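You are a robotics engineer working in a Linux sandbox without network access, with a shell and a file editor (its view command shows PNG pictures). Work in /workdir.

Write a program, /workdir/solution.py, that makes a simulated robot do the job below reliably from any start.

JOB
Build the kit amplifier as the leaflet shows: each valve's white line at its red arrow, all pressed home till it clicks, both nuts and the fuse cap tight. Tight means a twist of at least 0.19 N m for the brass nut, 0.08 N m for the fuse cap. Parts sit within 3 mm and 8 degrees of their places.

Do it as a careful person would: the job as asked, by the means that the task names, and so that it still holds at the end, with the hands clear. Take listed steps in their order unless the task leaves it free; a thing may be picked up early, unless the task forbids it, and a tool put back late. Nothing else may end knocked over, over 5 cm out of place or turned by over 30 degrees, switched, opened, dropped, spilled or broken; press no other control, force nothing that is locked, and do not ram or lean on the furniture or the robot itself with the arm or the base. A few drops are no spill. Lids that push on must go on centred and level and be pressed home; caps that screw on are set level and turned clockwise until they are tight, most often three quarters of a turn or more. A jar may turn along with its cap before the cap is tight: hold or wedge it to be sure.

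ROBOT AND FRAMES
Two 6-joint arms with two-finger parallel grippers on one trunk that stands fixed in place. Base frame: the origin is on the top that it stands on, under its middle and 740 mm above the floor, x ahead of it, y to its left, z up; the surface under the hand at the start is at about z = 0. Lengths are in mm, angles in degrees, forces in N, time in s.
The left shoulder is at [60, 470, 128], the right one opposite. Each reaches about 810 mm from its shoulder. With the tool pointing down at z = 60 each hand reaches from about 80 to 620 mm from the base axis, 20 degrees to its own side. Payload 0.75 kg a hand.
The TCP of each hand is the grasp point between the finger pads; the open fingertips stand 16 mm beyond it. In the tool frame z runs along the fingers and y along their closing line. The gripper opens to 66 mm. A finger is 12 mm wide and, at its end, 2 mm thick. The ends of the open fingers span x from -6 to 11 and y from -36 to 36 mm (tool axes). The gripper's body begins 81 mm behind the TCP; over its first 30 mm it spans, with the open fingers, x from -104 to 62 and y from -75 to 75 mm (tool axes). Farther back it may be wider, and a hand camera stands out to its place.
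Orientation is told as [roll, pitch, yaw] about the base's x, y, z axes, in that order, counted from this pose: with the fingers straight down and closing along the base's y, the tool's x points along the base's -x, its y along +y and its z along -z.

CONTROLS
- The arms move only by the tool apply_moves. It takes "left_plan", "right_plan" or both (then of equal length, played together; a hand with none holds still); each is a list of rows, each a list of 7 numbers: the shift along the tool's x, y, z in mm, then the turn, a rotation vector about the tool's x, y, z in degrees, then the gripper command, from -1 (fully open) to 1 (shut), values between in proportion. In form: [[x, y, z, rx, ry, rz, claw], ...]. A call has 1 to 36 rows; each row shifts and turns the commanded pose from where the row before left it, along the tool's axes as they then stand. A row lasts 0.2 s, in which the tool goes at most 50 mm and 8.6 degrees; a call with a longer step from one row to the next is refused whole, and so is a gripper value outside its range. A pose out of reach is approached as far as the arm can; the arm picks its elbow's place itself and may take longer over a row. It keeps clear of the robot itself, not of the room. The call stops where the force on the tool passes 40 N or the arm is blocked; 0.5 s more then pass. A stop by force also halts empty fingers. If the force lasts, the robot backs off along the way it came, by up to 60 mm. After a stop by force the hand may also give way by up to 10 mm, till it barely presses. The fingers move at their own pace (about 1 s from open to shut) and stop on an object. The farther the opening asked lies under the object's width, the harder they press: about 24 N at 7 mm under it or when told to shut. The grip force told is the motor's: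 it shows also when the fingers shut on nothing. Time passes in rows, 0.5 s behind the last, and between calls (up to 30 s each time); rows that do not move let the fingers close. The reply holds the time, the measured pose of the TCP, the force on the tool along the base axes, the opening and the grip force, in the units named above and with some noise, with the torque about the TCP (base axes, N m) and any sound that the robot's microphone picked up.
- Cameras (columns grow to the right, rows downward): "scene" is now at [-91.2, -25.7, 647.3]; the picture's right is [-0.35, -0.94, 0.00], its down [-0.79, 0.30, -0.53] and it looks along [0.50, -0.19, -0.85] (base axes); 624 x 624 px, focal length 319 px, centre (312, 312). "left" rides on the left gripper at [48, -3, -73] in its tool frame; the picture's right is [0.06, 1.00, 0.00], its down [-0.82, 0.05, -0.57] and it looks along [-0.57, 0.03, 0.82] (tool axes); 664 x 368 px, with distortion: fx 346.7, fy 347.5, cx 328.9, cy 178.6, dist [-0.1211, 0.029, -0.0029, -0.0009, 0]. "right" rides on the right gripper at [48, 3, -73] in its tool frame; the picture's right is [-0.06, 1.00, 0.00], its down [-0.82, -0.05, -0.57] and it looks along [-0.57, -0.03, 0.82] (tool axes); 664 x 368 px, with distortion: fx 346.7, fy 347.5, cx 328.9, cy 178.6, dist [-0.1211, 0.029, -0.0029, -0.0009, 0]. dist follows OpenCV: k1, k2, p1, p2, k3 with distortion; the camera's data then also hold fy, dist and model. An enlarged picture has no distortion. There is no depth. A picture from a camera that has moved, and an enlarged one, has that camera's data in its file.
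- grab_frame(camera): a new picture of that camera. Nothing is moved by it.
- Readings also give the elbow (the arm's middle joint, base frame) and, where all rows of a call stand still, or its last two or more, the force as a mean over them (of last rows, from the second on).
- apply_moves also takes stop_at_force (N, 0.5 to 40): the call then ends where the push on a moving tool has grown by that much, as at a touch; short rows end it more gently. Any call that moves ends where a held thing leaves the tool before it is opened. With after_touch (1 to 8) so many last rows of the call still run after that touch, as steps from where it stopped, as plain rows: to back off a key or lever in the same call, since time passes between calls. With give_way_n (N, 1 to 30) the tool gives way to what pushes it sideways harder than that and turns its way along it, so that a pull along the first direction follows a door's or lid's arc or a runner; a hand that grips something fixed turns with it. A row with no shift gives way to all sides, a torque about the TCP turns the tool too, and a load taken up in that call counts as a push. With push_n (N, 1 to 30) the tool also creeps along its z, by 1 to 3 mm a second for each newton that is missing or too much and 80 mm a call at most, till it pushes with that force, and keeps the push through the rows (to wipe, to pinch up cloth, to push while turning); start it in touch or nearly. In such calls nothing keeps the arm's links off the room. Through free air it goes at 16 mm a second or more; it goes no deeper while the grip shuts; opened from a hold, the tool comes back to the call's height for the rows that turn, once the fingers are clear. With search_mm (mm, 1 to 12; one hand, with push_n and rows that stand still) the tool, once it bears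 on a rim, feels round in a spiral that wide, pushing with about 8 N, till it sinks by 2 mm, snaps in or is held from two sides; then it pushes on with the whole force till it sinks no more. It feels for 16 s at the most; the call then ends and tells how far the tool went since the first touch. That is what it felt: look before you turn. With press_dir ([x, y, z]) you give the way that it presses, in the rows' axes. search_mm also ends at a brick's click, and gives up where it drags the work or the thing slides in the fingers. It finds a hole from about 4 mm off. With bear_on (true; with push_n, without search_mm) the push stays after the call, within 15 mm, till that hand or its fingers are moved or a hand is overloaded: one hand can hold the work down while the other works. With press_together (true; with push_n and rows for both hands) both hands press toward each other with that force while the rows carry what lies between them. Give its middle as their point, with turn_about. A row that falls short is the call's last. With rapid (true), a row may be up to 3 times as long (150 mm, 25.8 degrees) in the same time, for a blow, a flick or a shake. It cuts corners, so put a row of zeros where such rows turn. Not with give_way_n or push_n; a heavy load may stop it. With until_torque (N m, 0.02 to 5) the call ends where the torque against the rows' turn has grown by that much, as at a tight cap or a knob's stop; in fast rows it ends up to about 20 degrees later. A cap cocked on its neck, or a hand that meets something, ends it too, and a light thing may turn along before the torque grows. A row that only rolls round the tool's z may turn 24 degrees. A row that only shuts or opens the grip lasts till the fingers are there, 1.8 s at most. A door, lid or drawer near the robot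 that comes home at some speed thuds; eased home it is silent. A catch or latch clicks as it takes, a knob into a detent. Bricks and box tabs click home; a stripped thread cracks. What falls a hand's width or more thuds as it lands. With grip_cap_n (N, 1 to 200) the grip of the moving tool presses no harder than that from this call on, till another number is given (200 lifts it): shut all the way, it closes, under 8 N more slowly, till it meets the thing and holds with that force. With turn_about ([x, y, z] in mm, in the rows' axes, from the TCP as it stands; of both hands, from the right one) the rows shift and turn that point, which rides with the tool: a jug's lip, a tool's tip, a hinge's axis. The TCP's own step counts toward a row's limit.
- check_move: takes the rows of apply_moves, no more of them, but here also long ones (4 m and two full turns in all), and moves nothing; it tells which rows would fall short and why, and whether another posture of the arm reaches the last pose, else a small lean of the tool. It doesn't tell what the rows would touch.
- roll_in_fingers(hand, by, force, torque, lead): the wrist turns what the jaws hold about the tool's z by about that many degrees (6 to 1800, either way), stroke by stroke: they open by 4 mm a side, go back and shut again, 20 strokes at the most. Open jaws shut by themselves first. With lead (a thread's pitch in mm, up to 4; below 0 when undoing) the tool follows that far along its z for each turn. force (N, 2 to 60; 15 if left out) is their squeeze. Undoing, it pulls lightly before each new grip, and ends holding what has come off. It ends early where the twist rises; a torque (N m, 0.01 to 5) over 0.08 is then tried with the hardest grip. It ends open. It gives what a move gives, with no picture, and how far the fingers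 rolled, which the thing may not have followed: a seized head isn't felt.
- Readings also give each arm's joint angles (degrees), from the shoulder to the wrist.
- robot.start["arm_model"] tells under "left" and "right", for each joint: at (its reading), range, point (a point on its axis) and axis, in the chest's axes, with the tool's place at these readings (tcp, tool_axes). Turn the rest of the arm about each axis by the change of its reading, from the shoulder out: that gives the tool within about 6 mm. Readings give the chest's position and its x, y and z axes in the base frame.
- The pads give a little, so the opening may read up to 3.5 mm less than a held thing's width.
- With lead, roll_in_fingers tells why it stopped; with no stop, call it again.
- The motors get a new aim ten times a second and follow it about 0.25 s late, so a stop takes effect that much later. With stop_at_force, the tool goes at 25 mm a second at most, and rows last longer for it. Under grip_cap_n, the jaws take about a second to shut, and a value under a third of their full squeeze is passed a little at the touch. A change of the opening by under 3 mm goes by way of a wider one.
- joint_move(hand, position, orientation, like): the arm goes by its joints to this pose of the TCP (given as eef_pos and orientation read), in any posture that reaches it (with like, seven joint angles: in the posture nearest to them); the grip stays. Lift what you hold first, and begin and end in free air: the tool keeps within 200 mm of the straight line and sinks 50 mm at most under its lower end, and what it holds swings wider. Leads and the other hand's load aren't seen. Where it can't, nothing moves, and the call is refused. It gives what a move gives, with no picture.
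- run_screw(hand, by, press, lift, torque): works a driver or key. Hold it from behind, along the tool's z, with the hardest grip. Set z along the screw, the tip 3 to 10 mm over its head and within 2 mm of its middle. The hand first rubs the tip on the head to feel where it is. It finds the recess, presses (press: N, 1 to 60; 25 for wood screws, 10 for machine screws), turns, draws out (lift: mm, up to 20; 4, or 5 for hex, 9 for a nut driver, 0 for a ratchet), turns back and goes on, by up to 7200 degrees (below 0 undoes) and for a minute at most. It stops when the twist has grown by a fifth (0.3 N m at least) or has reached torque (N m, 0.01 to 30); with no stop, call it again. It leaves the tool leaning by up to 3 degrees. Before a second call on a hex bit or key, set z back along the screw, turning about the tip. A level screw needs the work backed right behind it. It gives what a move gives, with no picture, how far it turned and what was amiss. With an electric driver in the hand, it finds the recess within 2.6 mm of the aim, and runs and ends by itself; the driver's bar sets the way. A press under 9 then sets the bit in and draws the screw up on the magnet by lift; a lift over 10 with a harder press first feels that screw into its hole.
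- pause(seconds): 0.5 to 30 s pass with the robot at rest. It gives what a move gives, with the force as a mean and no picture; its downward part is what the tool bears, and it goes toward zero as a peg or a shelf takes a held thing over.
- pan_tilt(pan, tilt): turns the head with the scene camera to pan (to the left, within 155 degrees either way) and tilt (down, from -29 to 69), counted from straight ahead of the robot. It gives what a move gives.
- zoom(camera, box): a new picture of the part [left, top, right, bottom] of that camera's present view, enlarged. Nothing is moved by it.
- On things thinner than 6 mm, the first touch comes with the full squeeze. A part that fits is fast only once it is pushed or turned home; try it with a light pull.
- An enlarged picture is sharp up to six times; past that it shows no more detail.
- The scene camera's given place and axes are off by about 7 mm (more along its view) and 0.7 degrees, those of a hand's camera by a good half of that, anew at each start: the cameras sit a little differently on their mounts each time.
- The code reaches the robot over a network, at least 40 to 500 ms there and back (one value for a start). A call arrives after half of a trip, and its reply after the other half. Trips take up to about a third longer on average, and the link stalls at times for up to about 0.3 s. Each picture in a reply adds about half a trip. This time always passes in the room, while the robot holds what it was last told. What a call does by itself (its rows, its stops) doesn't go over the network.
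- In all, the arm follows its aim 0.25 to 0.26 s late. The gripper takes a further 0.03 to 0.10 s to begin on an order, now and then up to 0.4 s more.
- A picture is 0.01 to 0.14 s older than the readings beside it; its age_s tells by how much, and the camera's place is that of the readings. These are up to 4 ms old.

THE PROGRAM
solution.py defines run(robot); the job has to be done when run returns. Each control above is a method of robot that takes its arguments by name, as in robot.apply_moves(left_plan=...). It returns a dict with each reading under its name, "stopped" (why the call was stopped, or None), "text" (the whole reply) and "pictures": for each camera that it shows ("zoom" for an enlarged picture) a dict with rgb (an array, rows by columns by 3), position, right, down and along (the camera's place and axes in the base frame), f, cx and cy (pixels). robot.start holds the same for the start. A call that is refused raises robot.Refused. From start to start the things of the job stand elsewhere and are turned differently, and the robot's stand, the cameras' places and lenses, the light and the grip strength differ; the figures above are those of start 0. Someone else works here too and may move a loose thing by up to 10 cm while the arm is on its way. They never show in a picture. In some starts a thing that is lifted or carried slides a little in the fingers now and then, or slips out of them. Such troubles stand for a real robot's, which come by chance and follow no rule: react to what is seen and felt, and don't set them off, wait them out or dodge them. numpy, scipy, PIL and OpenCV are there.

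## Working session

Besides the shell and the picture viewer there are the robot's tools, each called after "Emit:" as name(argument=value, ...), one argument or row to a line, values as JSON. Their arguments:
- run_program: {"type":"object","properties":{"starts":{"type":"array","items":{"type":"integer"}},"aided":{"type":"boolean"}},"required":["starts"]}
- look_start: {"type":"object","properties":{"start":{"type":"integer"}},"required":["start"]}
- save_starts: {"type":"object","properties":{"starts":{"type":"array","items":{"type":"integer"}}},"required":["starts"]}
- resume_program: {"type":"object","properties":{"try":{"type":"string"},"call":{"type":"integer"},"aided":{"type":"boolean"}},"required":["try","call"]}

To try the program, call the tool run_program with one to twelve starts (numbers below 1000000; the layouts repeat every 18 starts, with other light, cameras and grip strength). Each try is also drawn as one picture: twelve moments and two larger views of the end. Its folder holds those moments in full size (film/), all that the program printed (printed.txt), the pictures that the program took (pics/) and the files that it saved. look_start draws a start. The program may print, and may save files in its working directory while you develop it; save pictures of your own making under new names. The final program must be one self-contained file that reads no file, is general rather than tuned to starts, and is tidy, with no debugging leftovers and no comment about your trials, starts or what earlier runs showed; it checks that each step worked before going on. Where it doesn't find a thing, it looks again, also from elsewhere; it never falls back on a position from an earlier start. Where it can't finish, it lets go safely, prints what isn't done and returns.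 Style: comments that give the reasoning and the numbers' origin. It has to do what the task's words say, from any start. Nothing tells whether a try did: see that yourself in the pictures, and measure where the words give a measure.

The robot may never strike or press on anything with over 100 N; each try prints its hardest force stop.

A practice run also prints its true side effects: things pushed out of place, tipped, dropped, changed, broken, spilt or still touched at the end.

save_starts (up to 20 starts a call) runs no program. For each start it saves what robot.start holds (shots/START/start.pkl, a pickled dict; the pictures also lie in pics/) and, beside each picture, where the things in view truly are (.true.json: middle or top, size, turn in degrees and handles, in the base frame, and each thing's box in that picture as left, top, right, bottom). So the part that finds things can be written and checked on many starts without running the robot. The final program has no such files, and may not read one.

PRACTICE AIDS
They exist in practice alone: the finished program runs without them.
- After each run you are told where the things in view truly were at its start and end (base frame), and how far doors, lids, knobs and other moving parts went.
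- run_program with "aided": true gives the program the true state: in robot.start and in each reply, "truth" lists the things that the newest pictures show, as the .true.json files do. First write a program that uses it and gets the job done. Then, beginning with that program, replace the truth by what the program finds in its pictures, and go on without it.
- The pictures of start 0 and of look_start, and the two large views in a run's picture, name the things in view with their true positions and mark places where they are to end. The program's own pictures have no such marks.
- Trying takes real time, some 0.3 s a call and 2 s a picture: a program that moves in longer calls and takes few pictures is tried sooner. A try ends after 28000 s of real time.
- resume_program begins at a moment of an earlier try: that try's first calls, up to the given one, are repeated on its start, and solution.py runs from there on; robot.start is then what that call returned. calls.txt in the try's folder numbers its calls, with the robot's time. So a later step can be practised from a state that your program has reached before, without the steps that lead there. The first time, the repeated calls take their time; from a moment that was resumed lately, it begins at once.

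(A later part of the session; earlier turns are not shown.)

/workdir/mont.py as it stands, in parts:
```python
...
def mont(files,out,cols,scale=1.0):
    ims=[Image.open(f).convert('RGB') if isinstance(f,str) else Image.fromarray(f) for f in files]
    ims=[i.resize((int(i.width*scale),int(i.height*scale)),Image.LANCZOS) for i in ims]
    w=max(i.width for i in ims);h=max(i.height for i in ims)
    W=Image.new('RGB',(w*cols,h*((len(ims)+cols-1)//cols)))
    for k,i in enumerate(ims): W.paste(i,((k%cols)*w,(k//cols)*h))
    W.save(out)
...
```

View /workdir/tmp/a.png

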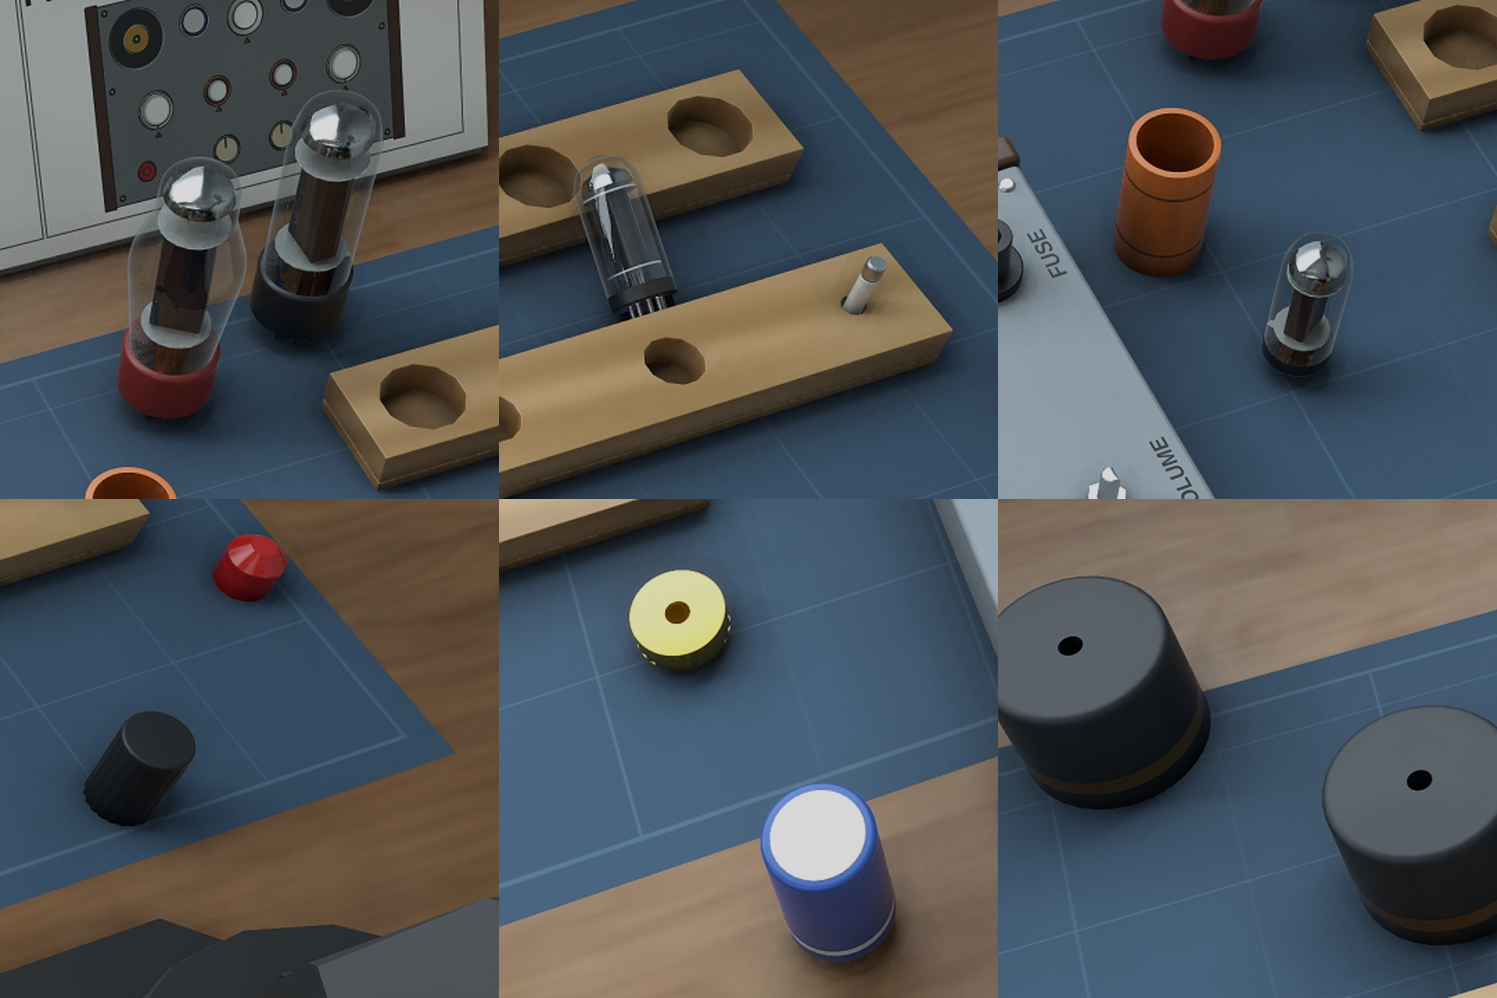

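View /workdir/tmp/b.png

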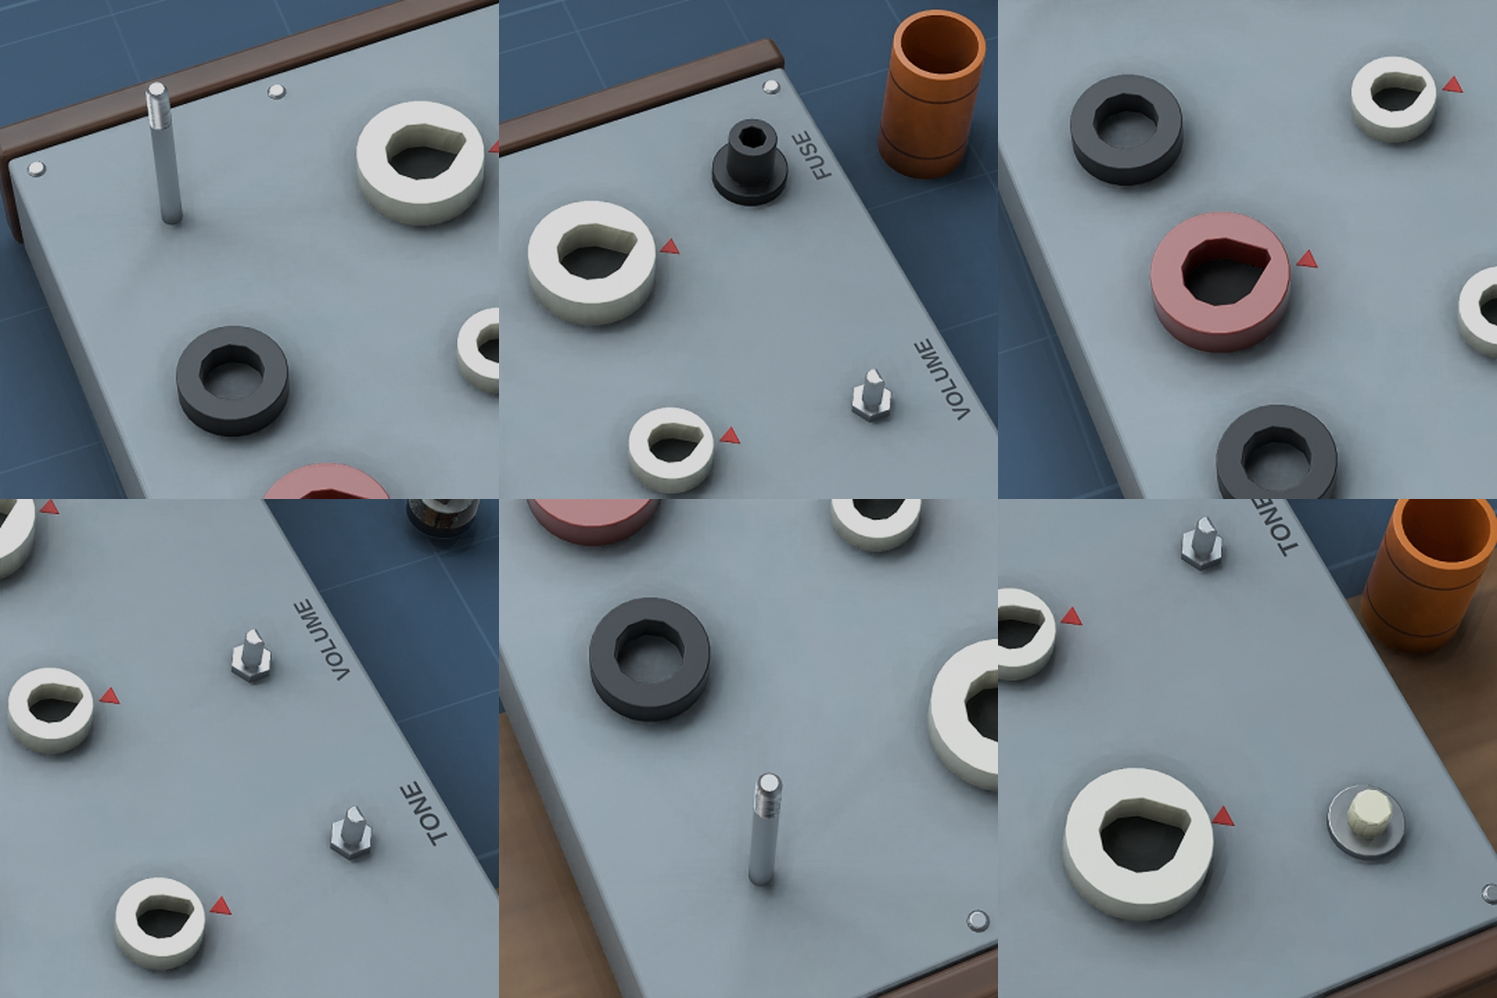

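```bash
cd /workdir; pip list 2>/dev/null | head -30; which gcc cc; mkdir -p dev; cat > dev/x0.py <<'EOF'
import numpy as np, pickle, os, sys, time
from scipy.spatial.transform import Rotation as Rot
R0=np.diag([-1.,1,-1])
np.set_printoptions(precision=1,suppress=True,linewidth=200)
def pose(r,h):
    return np.array(r[h+'_eef_pos']), Rot.from_euler('xyz',r[h+'_orientation'],degrees=True).as_matrix()@R0
def ori(yaw,pitch=0,roll=0):
    return Rot.from_euler('xyz',[roll,pitch,yaw],degrees=True).as_matrix()@R0
class X:
    def __init__(s,robot):
        s.robot=robot; s.r=robot.start; s.cmd={h:pose(s.r,h) for h in ('left','right')}; s.claw={'left':-1,'right':-1}; s.log=[]
    def go(s,h,p,R=None,claw=None,step=40,hold=0,show=True,**kw):
        p0,Rc=s.cmd[h]; p=np.array(p,float); R=Rc if R is None else R
        if claw is not None: s.claw[h]=claw
        rv=Rot.from_matrix(Rc.T@R).as_rotvec(degrees=True)
        n=int(max(1,np.ceil(np.linalg.norm(p-p0)/step),np.ceil(np.linalg.norm(rv)/8)))
        rows=[];Ri=Rc
        for i in range(n):
            rows.append([*map(float,Ri.T@(p-p0)/n),*map(float,rv/n),s.claw[h]]); Ri=Ri@Rot.from_rotvec(rv/n,degrees=True).as_matrix()
        rows+=[[0,0,0,0,0,0,s.claw[h]]]*hold
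        s.r=s.robot.apply_moves(**{h+'_plan':rows},**kw); s.cmd[h]=(p,R)
        if show: s.show(h)
        return s.r
    def show(s,h):
        p,R=s.cmd[h]; pm,Rm=pose(s.r,h)
        print(f"t{s.r['t']} cmd",p,'err',pm-p,Rot.from_matrix(Rm@R.T).as_rotvec(degrees=True),'F',s.r[h+'_wrist_force'],s.r[h+'_moment'],'w',s.r[h+'_width'],s.r[h+'_gripper_force'],s.r['stopped'] or '',flush=True)
    def pic(s,cam,box=None,tag=''):
        r=s.robot.grab_frame(camera=cam) if box is None else s.robot.zoom(camera=cam,box=[float(b) for b in box])
        p=list(r['pictures'].values())[0]
        s.log.append(dict(cam=cam,pic=p,r={k:v for k,v in s.r.items() if k!='pictures'},cmd=dict(s.cmd),truth=r.get('truth'),tag=tag))
        return p
    def save(s): pickle.dump(s.log,open('log.pkl','wb'))
EOF
cat dev/x0.py - > solution.py <<'EOF'
def run(robot):
    x=X(robot); h='right'; T=time.time()
    ch=[t for t in robot.start['truth'] if 'chassis' in t['name']][0]; c=np.array(ch['centre'])
    x.go('left',[330,470,260],ori(0)); x.go('right',[330,-470,260],ori(0))
    p=x.pic('scene')
    def px(P):
        d=np.array(P)-p['position']
        return p['cx']+p['f']*d@p['right']/(d@p['along']), p['cy']+p['f']*d@p['down']/(d@p['along'])
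    u,v=px(c); w=p['f']*.27; x.pic('scene',[u-w,v-w,u+w,v+w])
    print('real',time.time()-T)
    for h in ('right','left'):
        sh=np.array([60,-470 if h=='right' else 470,0])
        d=c-sh; az=np.degrees(np.arctan2(d[1],d[0])); D=np.hypot(d[0],d[1])
        for dyaw,pitch,z,back in ((0,0,220,90),(0,0,170,90),(40,0,170,70),(-40,0,170,70),(0,-25,170,100),(0,20,200,60),(90,0,170,60),(-90,0,170,60)):
            a=np.radians(az+dyaw); u=np.array([np.cos(a),np.sin(a),0]); ur=np.array([np.cos(np.radians(az)),np.sin(np.radians(az)),0])
            P=c*[1,1,0]-u*back+[0,0,z]
            rr=np.hypot(*(P-sh)[:2])
            if rr>490: P=P-(P-sh)*[1,1,0]/rr*(rr-490)
            x.go(h,P,ori(az+dyaw,pitch)); x.pic(h)
        P=c*[1,1,0]-ur*max(90,D-470)+[0,0,170]
        x.go(h,P,ori(az)); x.pic(h)
        if h=='right':
          for ax in range(3):
            e=np.eye(3)[ax]
            for k in (1,2,3,5,8,5,3,2,1,0,-1,-3,0):
                x.go(h,P+e*k)
                if k in (8,-3): x.pic(h)
        for cl in (0,0.5,1,-1):
            x.go(h,P,claw=cl); x.pic(h)
        x.go(h,[330,sh[1],260],ori(0))
        print('real',time.time()-T)
    x.save()
EOF
```

```text
which: no gcc in (/usr/local/sbin:/usr/local/bin:/usr/sbin:/usr/bin:/sbin:/bin)
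which: no cc in (/usr/local/sbin:/usr/local/bin:/usr/sbin:/usr/bin:/sbin:/bin)
```

Emit:
run_program(
  starts=[4],
  aided=true,
)

```text
start 4: the program ran to its end; ended at 103 s after 103 calls; force stops 0; side effects: none; picture: runs/004_start4/film.png
truly, at the start (base frame, mm): amplifier chassis middle [267.0, -21.0, 54.0], turned -87.0 degrees; output transformer middle [150.0, 235.0, 22.0], turned 34.0 degrees; output transformer middle [273.0, 344.0, 22.0], turned -172.0 degrees; brass nut middle [119.0, 55.0, 7.0], turned 57.0 degrees; brass nut middle [182.0, 322.0, 7.0], turned 150.0 degrees; plug-in capacitor middle [93.0, -94.0, 29.0], turned -128.0 degrees; plug-in capacitor middle [321.0, 193.0, 29.0], turned -64.0 degrees; rectifier valve middle [440.0, -292.0, 18.0], turned 91.0 degrees; small valve middle [260.0, -239.0, 37.0], turned -110.0 degrees; small valve middle [260.0, -305.0, 37.0], turned -60.0 degrees; valve shield middle [408.0, 9.0, 24.0], turned 56.0 degrees; valve shield middle [228.0, -448.0, 24.0], turned -38.0 degrees; power valve middle [345.0, -239.0, 53.0], turned -65.0 degrees; power valve middle [185.0, -347.0, 48.0], turned 69.0 degrees; fuse cap middle [-9.0, -243.0, 15.0], turned -33.0 degrees; pointer knob middle [335.0, 277.0, 10.0], turned 149.0 degrees
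truly, at the end (base frame, mm): amplifier chassis middle [267.0, -21.0, 54.0], turned -87.0 degrees; output transformer middle [150.0, 235.0, 22.0], turned 34.0 degrees; output transformer middle [273.0, 344.0, 22.0], turned -172.0 degrees; fuse middle [260.0, -371.0, 20.0], turned -90.0 degrees; brass nut middle [119.0, 55.0, 7.0], turned 57.0 degrees; brass nut middle [182.0, 322.0, 7.0], turned 150.0 degrees; plug-in capacitor middle [93.0, -94.0, 29.0], turned -128.0 degrees; plug-in capacitor middle [321.0, 193.0, 29.0], turned -64.0 degrees; rectifier valve middle [440.0, -292.0, 18.0], turned 91.0 degrees; small valve middle [260.0, -239.0, 37.0], turned -110.0 degrees; small valve middle [260.0, -305.0, 37.0], turned -60.0 degrees; valve shield middle [408.0, 9.0, 24.0], turned 56.0 degrees; valve shield middle [228.0, -448.0, 24.0], turned -38.0 degrees; power valve middle [345.0, -239.0, 53.0], turned -65.0 degrees; power valve middle [185.0, -347.0, 48.0], turned 69.0 degrees; fuse cap middle [-9.0, -243.0, 15.0], turned -33.0 degrees
 ] F [1.7, 6.1, 3.0] [-0.11, 0.09, -0.03] w 65.9 0.0 
t62.0 cmd [ 229.3 -102.7  170. ] err [ 0.5  0.9 -3.5] [-0.4 -0.2 -0. ] F [2.6, 5.2, 0.6] [0.07, 0.02, -0.03] w 65.9 0.1 
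t63.3 cmd [ 229.3 -102.7  170. ] err [-0.4 -0.8 -3.3] [-0.9 -0.  -0. ] F [0.4, -0.1, -1.8] [0.12, 0.01, -0.04] w 33.0 0.0 
t64.4 cmd [ 229.3 -102.7  170. ] err [ 0.6 -0.7 -3. ] [-0.9 -0.3 -0. ] F [0.2, 0.5, -1.3] [0.02, -0.02, -0.06] w 16.7 0.0 
t65.6 cmd [ 229.3 -102.7  170. ] err [ 0.6 -0.7 -2.9] [-0.9 -0.3 -0. ] F [0.5, 0.0, -0.2] [-0.01, -0.09, 0.0] w 0.0 25.5 
t67.4 cmd [ 229.3 -102.7  170. ] err [ 0.6 -0.6 -2.8] [-0.9 -0.3 -0. ] F [-0.5, 0.8, -1.1] [0.0, -0.05, -0.02] w 66.3 0.1 
t70.2 cmd [ 330. -470.  260.] err [-3.3  2.3 -3.4] [0.6 0.2 0.1] F [-4.2, 0.6, -4.3] [-0.03, -0.08, -0.09] w 66.3 0.0 
real 99.33890080451965
t73.0 cmd [232.   61.9 220. ] err [-1.9  3.6  0.6] [-0.1 -0.1  0.4] F [-3.3, 6.8, -3.8] [-0.07, -0.01, 0.11] w 65.9 0.0 
t74.2 cmd [232.   61.9 170. ] err [-0.2 -0.5  6.5] [-0.8 -0.5  0.3] F [0.5, -0.6, 2.7] [0.03, 0.03, 0.04] w 65.9 0.0 
t75.9 cmd [204.7  10.9 170. ] err [1.8 3.9 1.3] [-0.1 -0.4 -0.4] F [-2.1, 9.5, -2.5] [-0.07, 0.0, -0.08] w 65.9 0.0 
t78.9 cmd [287.6  45.9 170. ] err [-2.5  1.2 -0.9] [ 0.2 -0.1  0.5] F [-0.8, 1.6, -2.1] [-0.11, 0.01, 0.05] w 65.9 0.2 
t80.9 cmd [228.2  71.1 170. ] err [ 1.2  0.7 -0.9] [ 0.4  0.1 -0.2] F [3.2, -6.3, 0.2] [0.03, 0.06, -0.06] w 65.9 0.1 
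t82.8 cmd [243.7  34.3 200. ] err [-2.   2.2  0.9] [-0.8 -0.5  0.3] F [-6.6, 11.6, -4.5] [0.04, -0.05, 0.06] w 65.9 0.1 
t86.0 cmd [198.6   0.  170. ] err [ 3.  -0.9 -4.7] [ 0.5  0.1 -0.4] F [3.7, -11.9, 2.3] [0.09, 0.1, -0.1] w 65.9 0.0 
t91.3 cmd [299.7  42.6 170. ] err [-3.4 -0.  -2.5] [0.3 0.1 0.1] F [0.7, -2.0, 0.1] [0.06, 0.1, 0.06] w 65.9 0.1 
t94.5 cmd [232.   61.9 170. ] err [ 3.1 -0.4 -2.5] [ 0.3 -0.1 -0.3] F [4.8, -8.9, 2.3] [0.11, 0.04, -0.05] w 65.9 0.1 
t95.9 cmd [232.   61.9 170. ] err [ 2.6 -0.1 -2.8] [ 0.2 -0.  -0.2] F [3.7, -6.1, 0.5] [-0.09, -0.05, -0.02] w 32.9 0.0 
t97.1 cmd [232.   61.9 170. ] err [ 3.   0.1 -2.8] [ 0.3 -0.1 -0.2] F [2.1, -5.0, 0.0] [-0.03, 0.06, -0.07] w 17.2 0.0 
t98.3 cmd [232.   61.9 170. ] err [ 2.5  0.4 -2.7] [ 0.4  0.1 -0.2] F [1.7, -2.6, -0.2] [-0.06, -0.06, -0.08] w 0.1 25.6 
t100.0 cmd [232.   61.9 170. ] err [ 2.3  0.8 -3. ] [ 0.5  0.1 -0.2] F [0.7, -2.2, -0.4] [-0.12, -0.11, 0.01] w 66.1 0.1 
t103.0 cmd [330. 470. 260.] err [-4.   1.6 -4. ] [-1.4  0.5 -0.1] F [-4.5, 0.0, -3.7] [0.04, -0.1, 0.1] w 66.1 0.1 
real 149.25275325775146
```

```bash
cd /workdir; head -55 runs/004_start4/printed.txt | cut -c1-130; python3 - <<'EOF'
import pickle,mont
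L=pickle.load(open('runs/004_start4/log.pkl','rb'))
print(len(L))
mont.mont([L[i]['pic']['rgb'] for i in (2,3,4,5,6,7,17,19)],'tmp/a.png',2,1)
EOF
python3 -c "import numba" ; python3 -c "import torch"; python3 -c "import sklearn";python3 -c "import matplotlib"
```

```text
t3.0 cmd [330. 470. 260.] err [-1.7 -0.2 -2.6] [-1.1  0.6  0.3] F [1.6, -0.6, -1.5] [0.01, -0.07, 0.12] w 65.9 0.1 
t4.8 cmd [ 330. -470.  260.] err [ 0.6 -0.1 -1.9] [ 0.3  0.4 -0. ] F [6.5, 0.2, 3.5] [-0.01, 0.1, -0.12] w 65.9 0.0 
real 7.389485120773315
t7.8 cmd [ 229.3 -102.7  220. ] err [-0.1 -4.1 -3.7] [-0.7 -0.1 -0.5] F [-3.7, -7.5, -4.4] [0.06, -0.02, -0.1] w 65.9 0.0 
t8.9 cmd [ 229.3 -102.7  170. ] err [2.1 0.2 5.4] [ 0.1 -0.5 -0.4] F [0.9, 1.6, 2.8] [-0.05, 0.05, -0.07] w 65.9 0.0 
t10.8 cmd [285.4 -88.5 170. ] err [-2.8 -1.7 -1. ] [-0.5 -0.  -0.2] F [-4.5, -7.9, -3.8] [0.08, -0.08, -0.08] w 65.9 0.1 
t13.6 cmd [203.7 -50.9 170. ] err [ 1.4 -3.4 -1.5] [-0.7 -0.4  0.3] F [-2.3, -8.9, -3.9] [0.08, 0.01, 0.1] w 65.9 0.1 
t15.6 cmd [ 225.1 -111.8  170. ] err [ 0.1  1.6 -1.7] [-0.8 -0.3 -0.4] F [3.0, 6.6, 1.7] [-0.06, 0.02, -0.06] w 65.9 0.1 
t17.5 cmd [241.9 -75.5 200. ] err [-2.8  0.3 -0.8] [-0.4 -0.3  0.1] F [-5.5, -9.6, -3.3] [-0.03, -0.03, -0.1] w 65.9 0.0 
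t20.7 cmd [317.3 -53.  170. ] err [ 0.4  1.2 -8.3] [-1.2  0.  -0.2] F [4.1, 9.3, 1.1] [-0.07, -0.01, -0.1] w 65.9 0.0 
t26.1 cmd [210.   -3.5 170. ] err [ 2.7 -1.9 -3.5] [-0.9 -0.3  0.1] F [-2.0, -8.8, -2.2] [-0.01, -0.08, 0.09] w 65.9 0.1 
t29.2 cmd [ 229.3 -102.7  170. ] err [-1.   3.5 -3.4] [-0.7 -0.1 -0.2] F [3.4, 8.7, 0.5] [-0.07, -0.02, -0.06] w 65.9 0.2 
t30.2 cmd [ 230.3 -102.7  170. ] err [-1.1  2.7 -3.2] [-0.7 -0.   0.1] F [1.4, 5.6, 0.0] [0.07, -0.07, -0.08] w 65.9 0.0 
t31.0 cmd [ 231.3 -102.7  170. ] err [-1.6  2.2 -3.2] [-0.8  0.   0.1] F [0.7, 2.8, -0.6] [0.05, -0.06, -0.09] w 65.9 0.0 
t31.8 cmd [ 232.3 -102.7  170. ] err [-1.9  1.9 -3.2] [-0.8  0.   0.1] F [0.6, 2.4, -1.1] [0.08, -0.05, -0.07] w 65.9 0.0 
t32.6 cmd [ 234.3 -102.7  170. ] err [-1.7  0.7 -3.1] [-0.8  0.   0.1] F [-1.1, 1.4, -2.1] [0.09, -0.13, -0.13] w 65.9 0.1 
t33.4 cmd [ 237.3 -102.7  170. ] err [-2.  -0.5 -3. ] [-0.8  0.   0.1] F [-1.7, -1.6, -1.9] [0.02, 0.02, -0.08] w 65.9 0.1 
t34.4 cmd [ 234.3 -102.7  170. ] err [ 1.1 -0.6 -3. ] [-0.8  0.   0.1] F [0.2, -0.4, -1.0] [0.07, -0.08, 0.05] w 65.9 0.0 
t35.2 cmd [ 232.3 -102.7  170. ] err [ 3.1 -0.6 -2.9] [-0.8  0.  -0. ] F [3.3, 4.3, 1.0] [-0.1, 0.01, 0.11] w 65.9 0.0 
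t36.0 cmd [ 231.3 -102.7  170. ] err [ 4.1 -0.6 -2.9] [-0.8  0.  -0. ] F [2.1, 4.3, -0.1] [-0.12, 0.03, 0.12] w 65.9 0.1 
t36.8 cmd [ 230.3 -102.7  170. ] err [ 3.4  0.3 -2.8] [-0.7 -0.   0.1] F [3.8, 6.2, 1.4] [-0.11, 0.01, 0.1] w 65.9 0.1 
t37.6 cmd [ 229.3 -102.7  170. ] err [ 3.9  0.4 -3.1] [-0.8  0.  -0. ] F [4.3, 8.0, 2.1] [-0.09, 0.03, 0.04] w 65.9 0.1 
t38.4 cmd [ 228.3 -102.7  170. ] err [ 4.3  0.4 -3.5] [-0.8  0.  -0. ] F [4.4, 7.4, 1.6] [-0.1, 0.01, 0.1] w 65.9 0.0 
t39.2 cmd [ 226.3 -102.7  170. ] err [ 4.6  0.4 -4.9] [-0.9  0.1  0.1] F [3.9, 7.6, 1.4] [-0.09, 0.02, 0.07] w 65.9 0.0 
t40.2 cmd [ 229.3 -102.7  170. ] err [ 1.   0.3 -5. ] [-0.9  0.1 -0. ] F [1.8, 5.2, 1.4] [-0.11, 0.01, 0.0] w 65.9 0.1 
t41.0 cmd [ 229.3 -101.7  170. ] err [ 1.  -0.8 -5. ] [-0.9  0.1 -0. ] F [1.5, 3.2, 0.1] [-0.02, -0.02, 0.03] w 65.9 0.1 
t41.8 cmd [ 229.3 -100.7  170. ] err [ 1.  -1.8 -4.9] [-0.9  0.1  0.1] F [0.2, 0.3, -1.4] [0.05, 0.0, 0.06] w 65.9 0.0 
t42.6 cmd [229.3 -99.7 170. ] err [ 0.9 -2.8 -4.8] [-0.9  0.1  0.1] F [-1.0, -3.4, -2.9] [0.1, -0.06, 0.06] w 65.9 0.1 
t43.4 cmd [229.3 -97.7 170. ] err [ 1.4 -3.4 -1.7] [-0.7 -0.   0.1] F [-1.5, -7.7, -3.0] [0.08, -0.01, 0.1] w 65.9 0.1 
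t44.2 cmd [229.3 -94.7 170. ] err [ 1.2 -3.1 -1. ] [-0.5 -0.1 -0. ] F [-3.4, -7.9, -2.1] [0.07, -0.02, 0.07] w 65.9 0.1 
t45.2 cmd [229.3 -97.7 170. ] err [ 1.2  0.  -1. ] [-0.5 -0.1 -0. ] F [1.4, 1.7, 0.4] [-0.08, -0.03, 0.0] w 65.9 0.1 
t46.0 cmd [229.3 -99.7 170. ] err [ 1.2  2.  -1.4] [-0.5 -0.1 -0. ] F [2.0, 6.1, 2.1] [-0.09, 0.03, 0.03] w 65.9 0.0 
t46.9 cmd [ 229.3 -100.7  170. ] err [ 0.9  2.1 -2.7] [-0.6 -0.1 -0. ] F [2.7, 6.9, 1.7] [-0.08, 0.03, -0.01] w 65.9 0.1 
t47.7 cmd [ 229.3 -101.7  170. ] err [ 0.8  2.1 -3.5] [-0.8  0.  -0. ] F [3.0, 7.7, 1.3] [-0.09, 0.03, -0.02] w 65.9 0.1 
t48.5 cmd [ 229.3 -102.7  170. ] err [ 0.3  2.5 -4. ] [-0.9  0.1 -0. ] F [2.8, 8.9, 1.6] [-0.1, -0.02, -0.04] w 65.9 0.0 
t49.4 cmd [ 229.3 -103.7  170. ] err [ 0.2  2.7 -4.1] [-0.9  0.1 -0. ] F [2.7, 8.5, 1.1] [-0.12, 0.03, -0.03] w 65.9 0.0 
t50.1 cmd [ 229.3 -105.7  170. ] err [-0.7  3.1 -4.3] [-0.9  0.1 -0. ] F [2.9, 7.4, 1.3] [-0.1, 0.06, -0.11] w 65.9 0.1 
t51.1 cmd [ 229.3 -102.7  170. ] err [-0.7  0.  -4.3] [-0.9  0.1 -0. ] F [-0.7, -0.2, -1.0] [0.01, 0.0, -0.06] w 65.9 0.0 
t51.9 cmd [ 229.3 -102.7  171. ] err [-0.8 -0.4 -5.2] [-0.9  0.1 -0. ] F [0.2, -0.6, -3.1] [0.08, -0.07, -0.06] w 65.9 0.1 
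t52.7 cmd [ 229.3 -102.7  172. ] err [-0.9 -0.8 -6.1] [-1.1  0.2 -0. ] F [0.0, -0.8, -3.3] [0.08, -0.1, -0.04] w 65.9 0.0 
t53.5 cmd [ 229.3 -102.7  173. ] err [-1.  -1.3 -6.8] [-1.2  0.2 -0. ] F [-1.6, -1.3, -2.2] [-0.03, 0.02, -0.06] w 65.9 0.1 
t54.3 cmd [ 229.3 -102.7  175. ] err [-0.8 -1.2 -8.6] [-1.2  0.1 -0. ] F [0.4, -1.2, -2.7] [0.07, -0.01, -0.03] w 65.9 0.0 
t55.1 cmd [ 229.3 -102.7  178. ] err [-1.3 -1.8 -9.2] [-1.3  0.2 -0. ] F [-0.6, -1.7, -3.8] [0.09, -0.01, -0.01] w 65.9 0.0 
t56.2 cmd [ 229.3 -102.7  175. ] err [-0.6 -0.9 -5.7] [-1.1  0.1 -0. ] F [0.0, 0.6, -2.1] [-0.08, 0.07, 0.0] w 65.9 0.1 
t57.1 cmd [ 229.3 -102.7  173. ] err [-0.2  0.7 -3.7] [-0.7 -0.1 -0. ] F [1.8, 4.8, 0.9] [-0.1, 0.11, 0.0] w 65.9 0.1 
t57.9 cmd [ 229.3 -102.7  172. ] err [ 0.1  1.1 -2.7] [-0.5 -0.2 -0. ] F [1.5, 5.4, 0.5] [-0.07, 0.1, -0.02] w 65.9 0.1 
t58.7 cmd [ 229.3 -102.7  171. ] err [ 0.3  1.3 -1.8] [-0.4 -0.2 -0. ] F [2.2, 6.2, 2.0] [-0.06, 0.09, -0.01] w 65.9 0.0 
t59.5 cmd [ 229.3 -102.7  170. ] err [ 0.5  1.6 -1.6] [-0.3 -0.3 -0. ] F [3.1, 6.5, 1.7] [-0.11, 0.07, -0.01] w 65.9 0.1 
t60.3 cmd [ 229.3 -102.7  169. ] err [ 0.6  1.6 -0.7] [-0.3 -0.3 -0. ] F [1.8, 6.1, 2.0] [-0.06, 0.08, -0.05] w 65.9 0.1 
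t61.1 cmd [ 229.3 -102.7  167. ] err [ 0.6  1.5 -0.4] [-0.3 -0.3 -0. ] F [1.7, 6.1, 3.0] [-0.11, 0.09, -0.03] w 65.9 0.0 
t62.0 cmd [ 229.3 -102.7  170. ] err [ 0.5  0.9 -3.5] [-0.4 -0.2 -0. ] F [2.6, 5.2, 0.6] [0.07, 0.02, -0.03] w 65.9 0.1 
t63.3 cmd [ 229.3 -102.7  170. ] err [-0.4 -0.8 -3.3] [-0.9 -0.  -0. ] F [0.4, -0.1, -1.8] [0.12, 0.01, -0.04] w 33.0 0.0 
t64.4 cmd [ 229.3 -102.7  170. ] err [ 0.6 -0.7 -3. ] [-0.9 -0.3 -0. ] F [0.2, 0.5, -1.3] [0.02, -0.02, -0.06] w 16.7 0.0 
t65.6 cmd [ 229.3 -102.7  170. ] err [ 0.6 -0.7 -2.9] [-0.9 -0.3 -0. ] F [0.5, 0.0, -0.2] [-0.01, -0.09, 0.0] w 0.0 25.5 
t67.4 cmd [ 229.3 -102.7  170. ] err [ 0.6 -0.6 -2.8] [-0.9 -0.3 -0. ] F [-0.5, 0.8, -1.1] [0.0, -0.05, -0.02] w 66.3 0.1 
34Traceback (most recent call last):
  File "<string>", line 1, in <module>
    import numba
ModuleNotFoundError: No module named 'numba'
Traceback (most recent call last):
  File "<string>", line 1, in <module>
    import torch
ModuleNotFoundError: No module named 'torch'
Traceback (most recent call last):
  File "<string>", line 1, in <module>
    import sklearn
ModuleNotFoundError: No module named 'sklearn'
Traceback (most recent call last):
  File "<string>", line 1, in <module>
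    import matplotlib
ModuleNotFoundError: No module named 'matplotlib'
```

View /workdir/tmp/a.png

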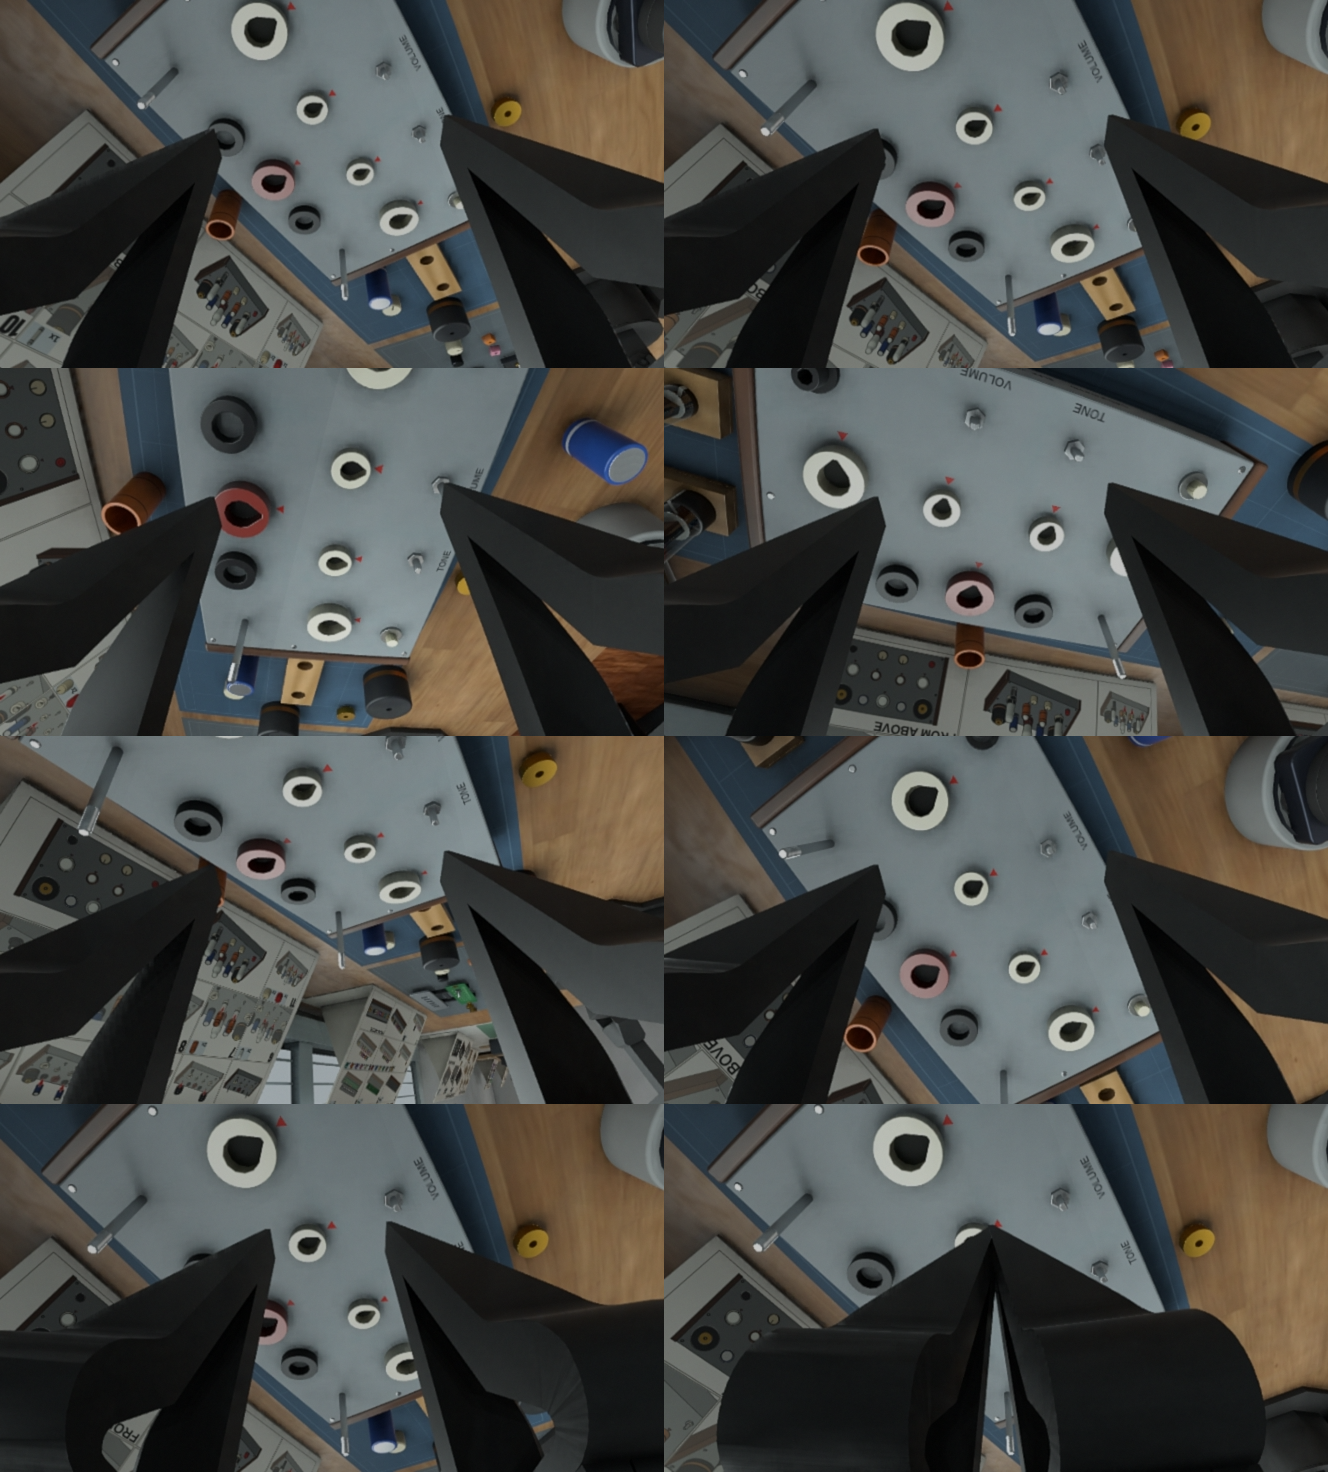

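```bash
cd /workdir; cat > dev/cam0.py <<'EOF'
import numpy as np, cv2, pickle, json
from scipy.spatial.transform import Rotation as Rot
np.set_printoptions(precision=2,suppress=True,linewidth=200)
def rz(a): return Rot.from_euler('z',a,degrees=True).as_matrix()
class Cam:
    def __init__(s,p):
        s.rgb=p['rgb']; s.p=np.array(p['position'],float); R=np.array([p['right'],p['down'],p['along']],float).T
        u,_,v=np.linalg.svd(R); s.R=u@v
        s.f=np.array([p['f'],p.get('fy',p['f'])]); s.c=np.array([p['cx'],p['cy']]); s.k=p.get('dist')
    def px(s,P):
        q=(np.asarray(P,float)-s.p)@s.R; xy=q[...,:2]/q[...,2:]
        if s.k is not None:
            k1,k2,p1,p2,k3=s.k; x,y=xy[...,0],xy[...,1]; r2=x*x+y*y; g=1+k1*r2+k2*r2*r2
            xy=np.stack([x*g+2*p1*x*y+p2*(r2+2*x*x),y*g+p1*(r2+2*y*y)+2*p2*x*y],-1)
        return xy*s.f+s.c
def ortho(c,o,yaw,z,w,h,s):
    X,Y=np.meshgrid(np.arange(-w,w,1/s),-np.arange(-h,h,1/s))
    P=np.stack([X,Y,0*X+z],-1)@rz(yaw).T+[o[0],o[1],0]
    m=c.px(P).astype(np.float32)
    return cv2.remap(c.rgb,m[...,0],m[...,1],cv2.INTER_CUBIC)
def save(n,im): cv2.imwrite(f'/workdir/tmp/{n}.png',np.ascontiguousarray(im[...,::-1]))
EOF
cd dev; python3 - <<'EOF'
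from cam0 import *
L=pickle.load(open('../runs/004_start4/log.pkl','rb'))
c=Cam(L[1]['pic'])
im=ortho(c,[267,-21],-87,50,180,120,4)
for x in range(-160,161,20):
    cv2.line(im,((x+180)*4,0),((x+180)*4,20),(255,255,0)); cv2.putText(im,str(x),((x+180)*4,30),0,.4,(255,255,0))
for y in range(-100,101,20):
    cv2.line(im,(0,(120-y)*4),(20,(120-y)*4),(255,255,0)); cv2.putText(im,str(y),(22,(120-y)*4),0,.4,(255,255,0))
save('a',im)
EOF
```

```text
(no output)
```

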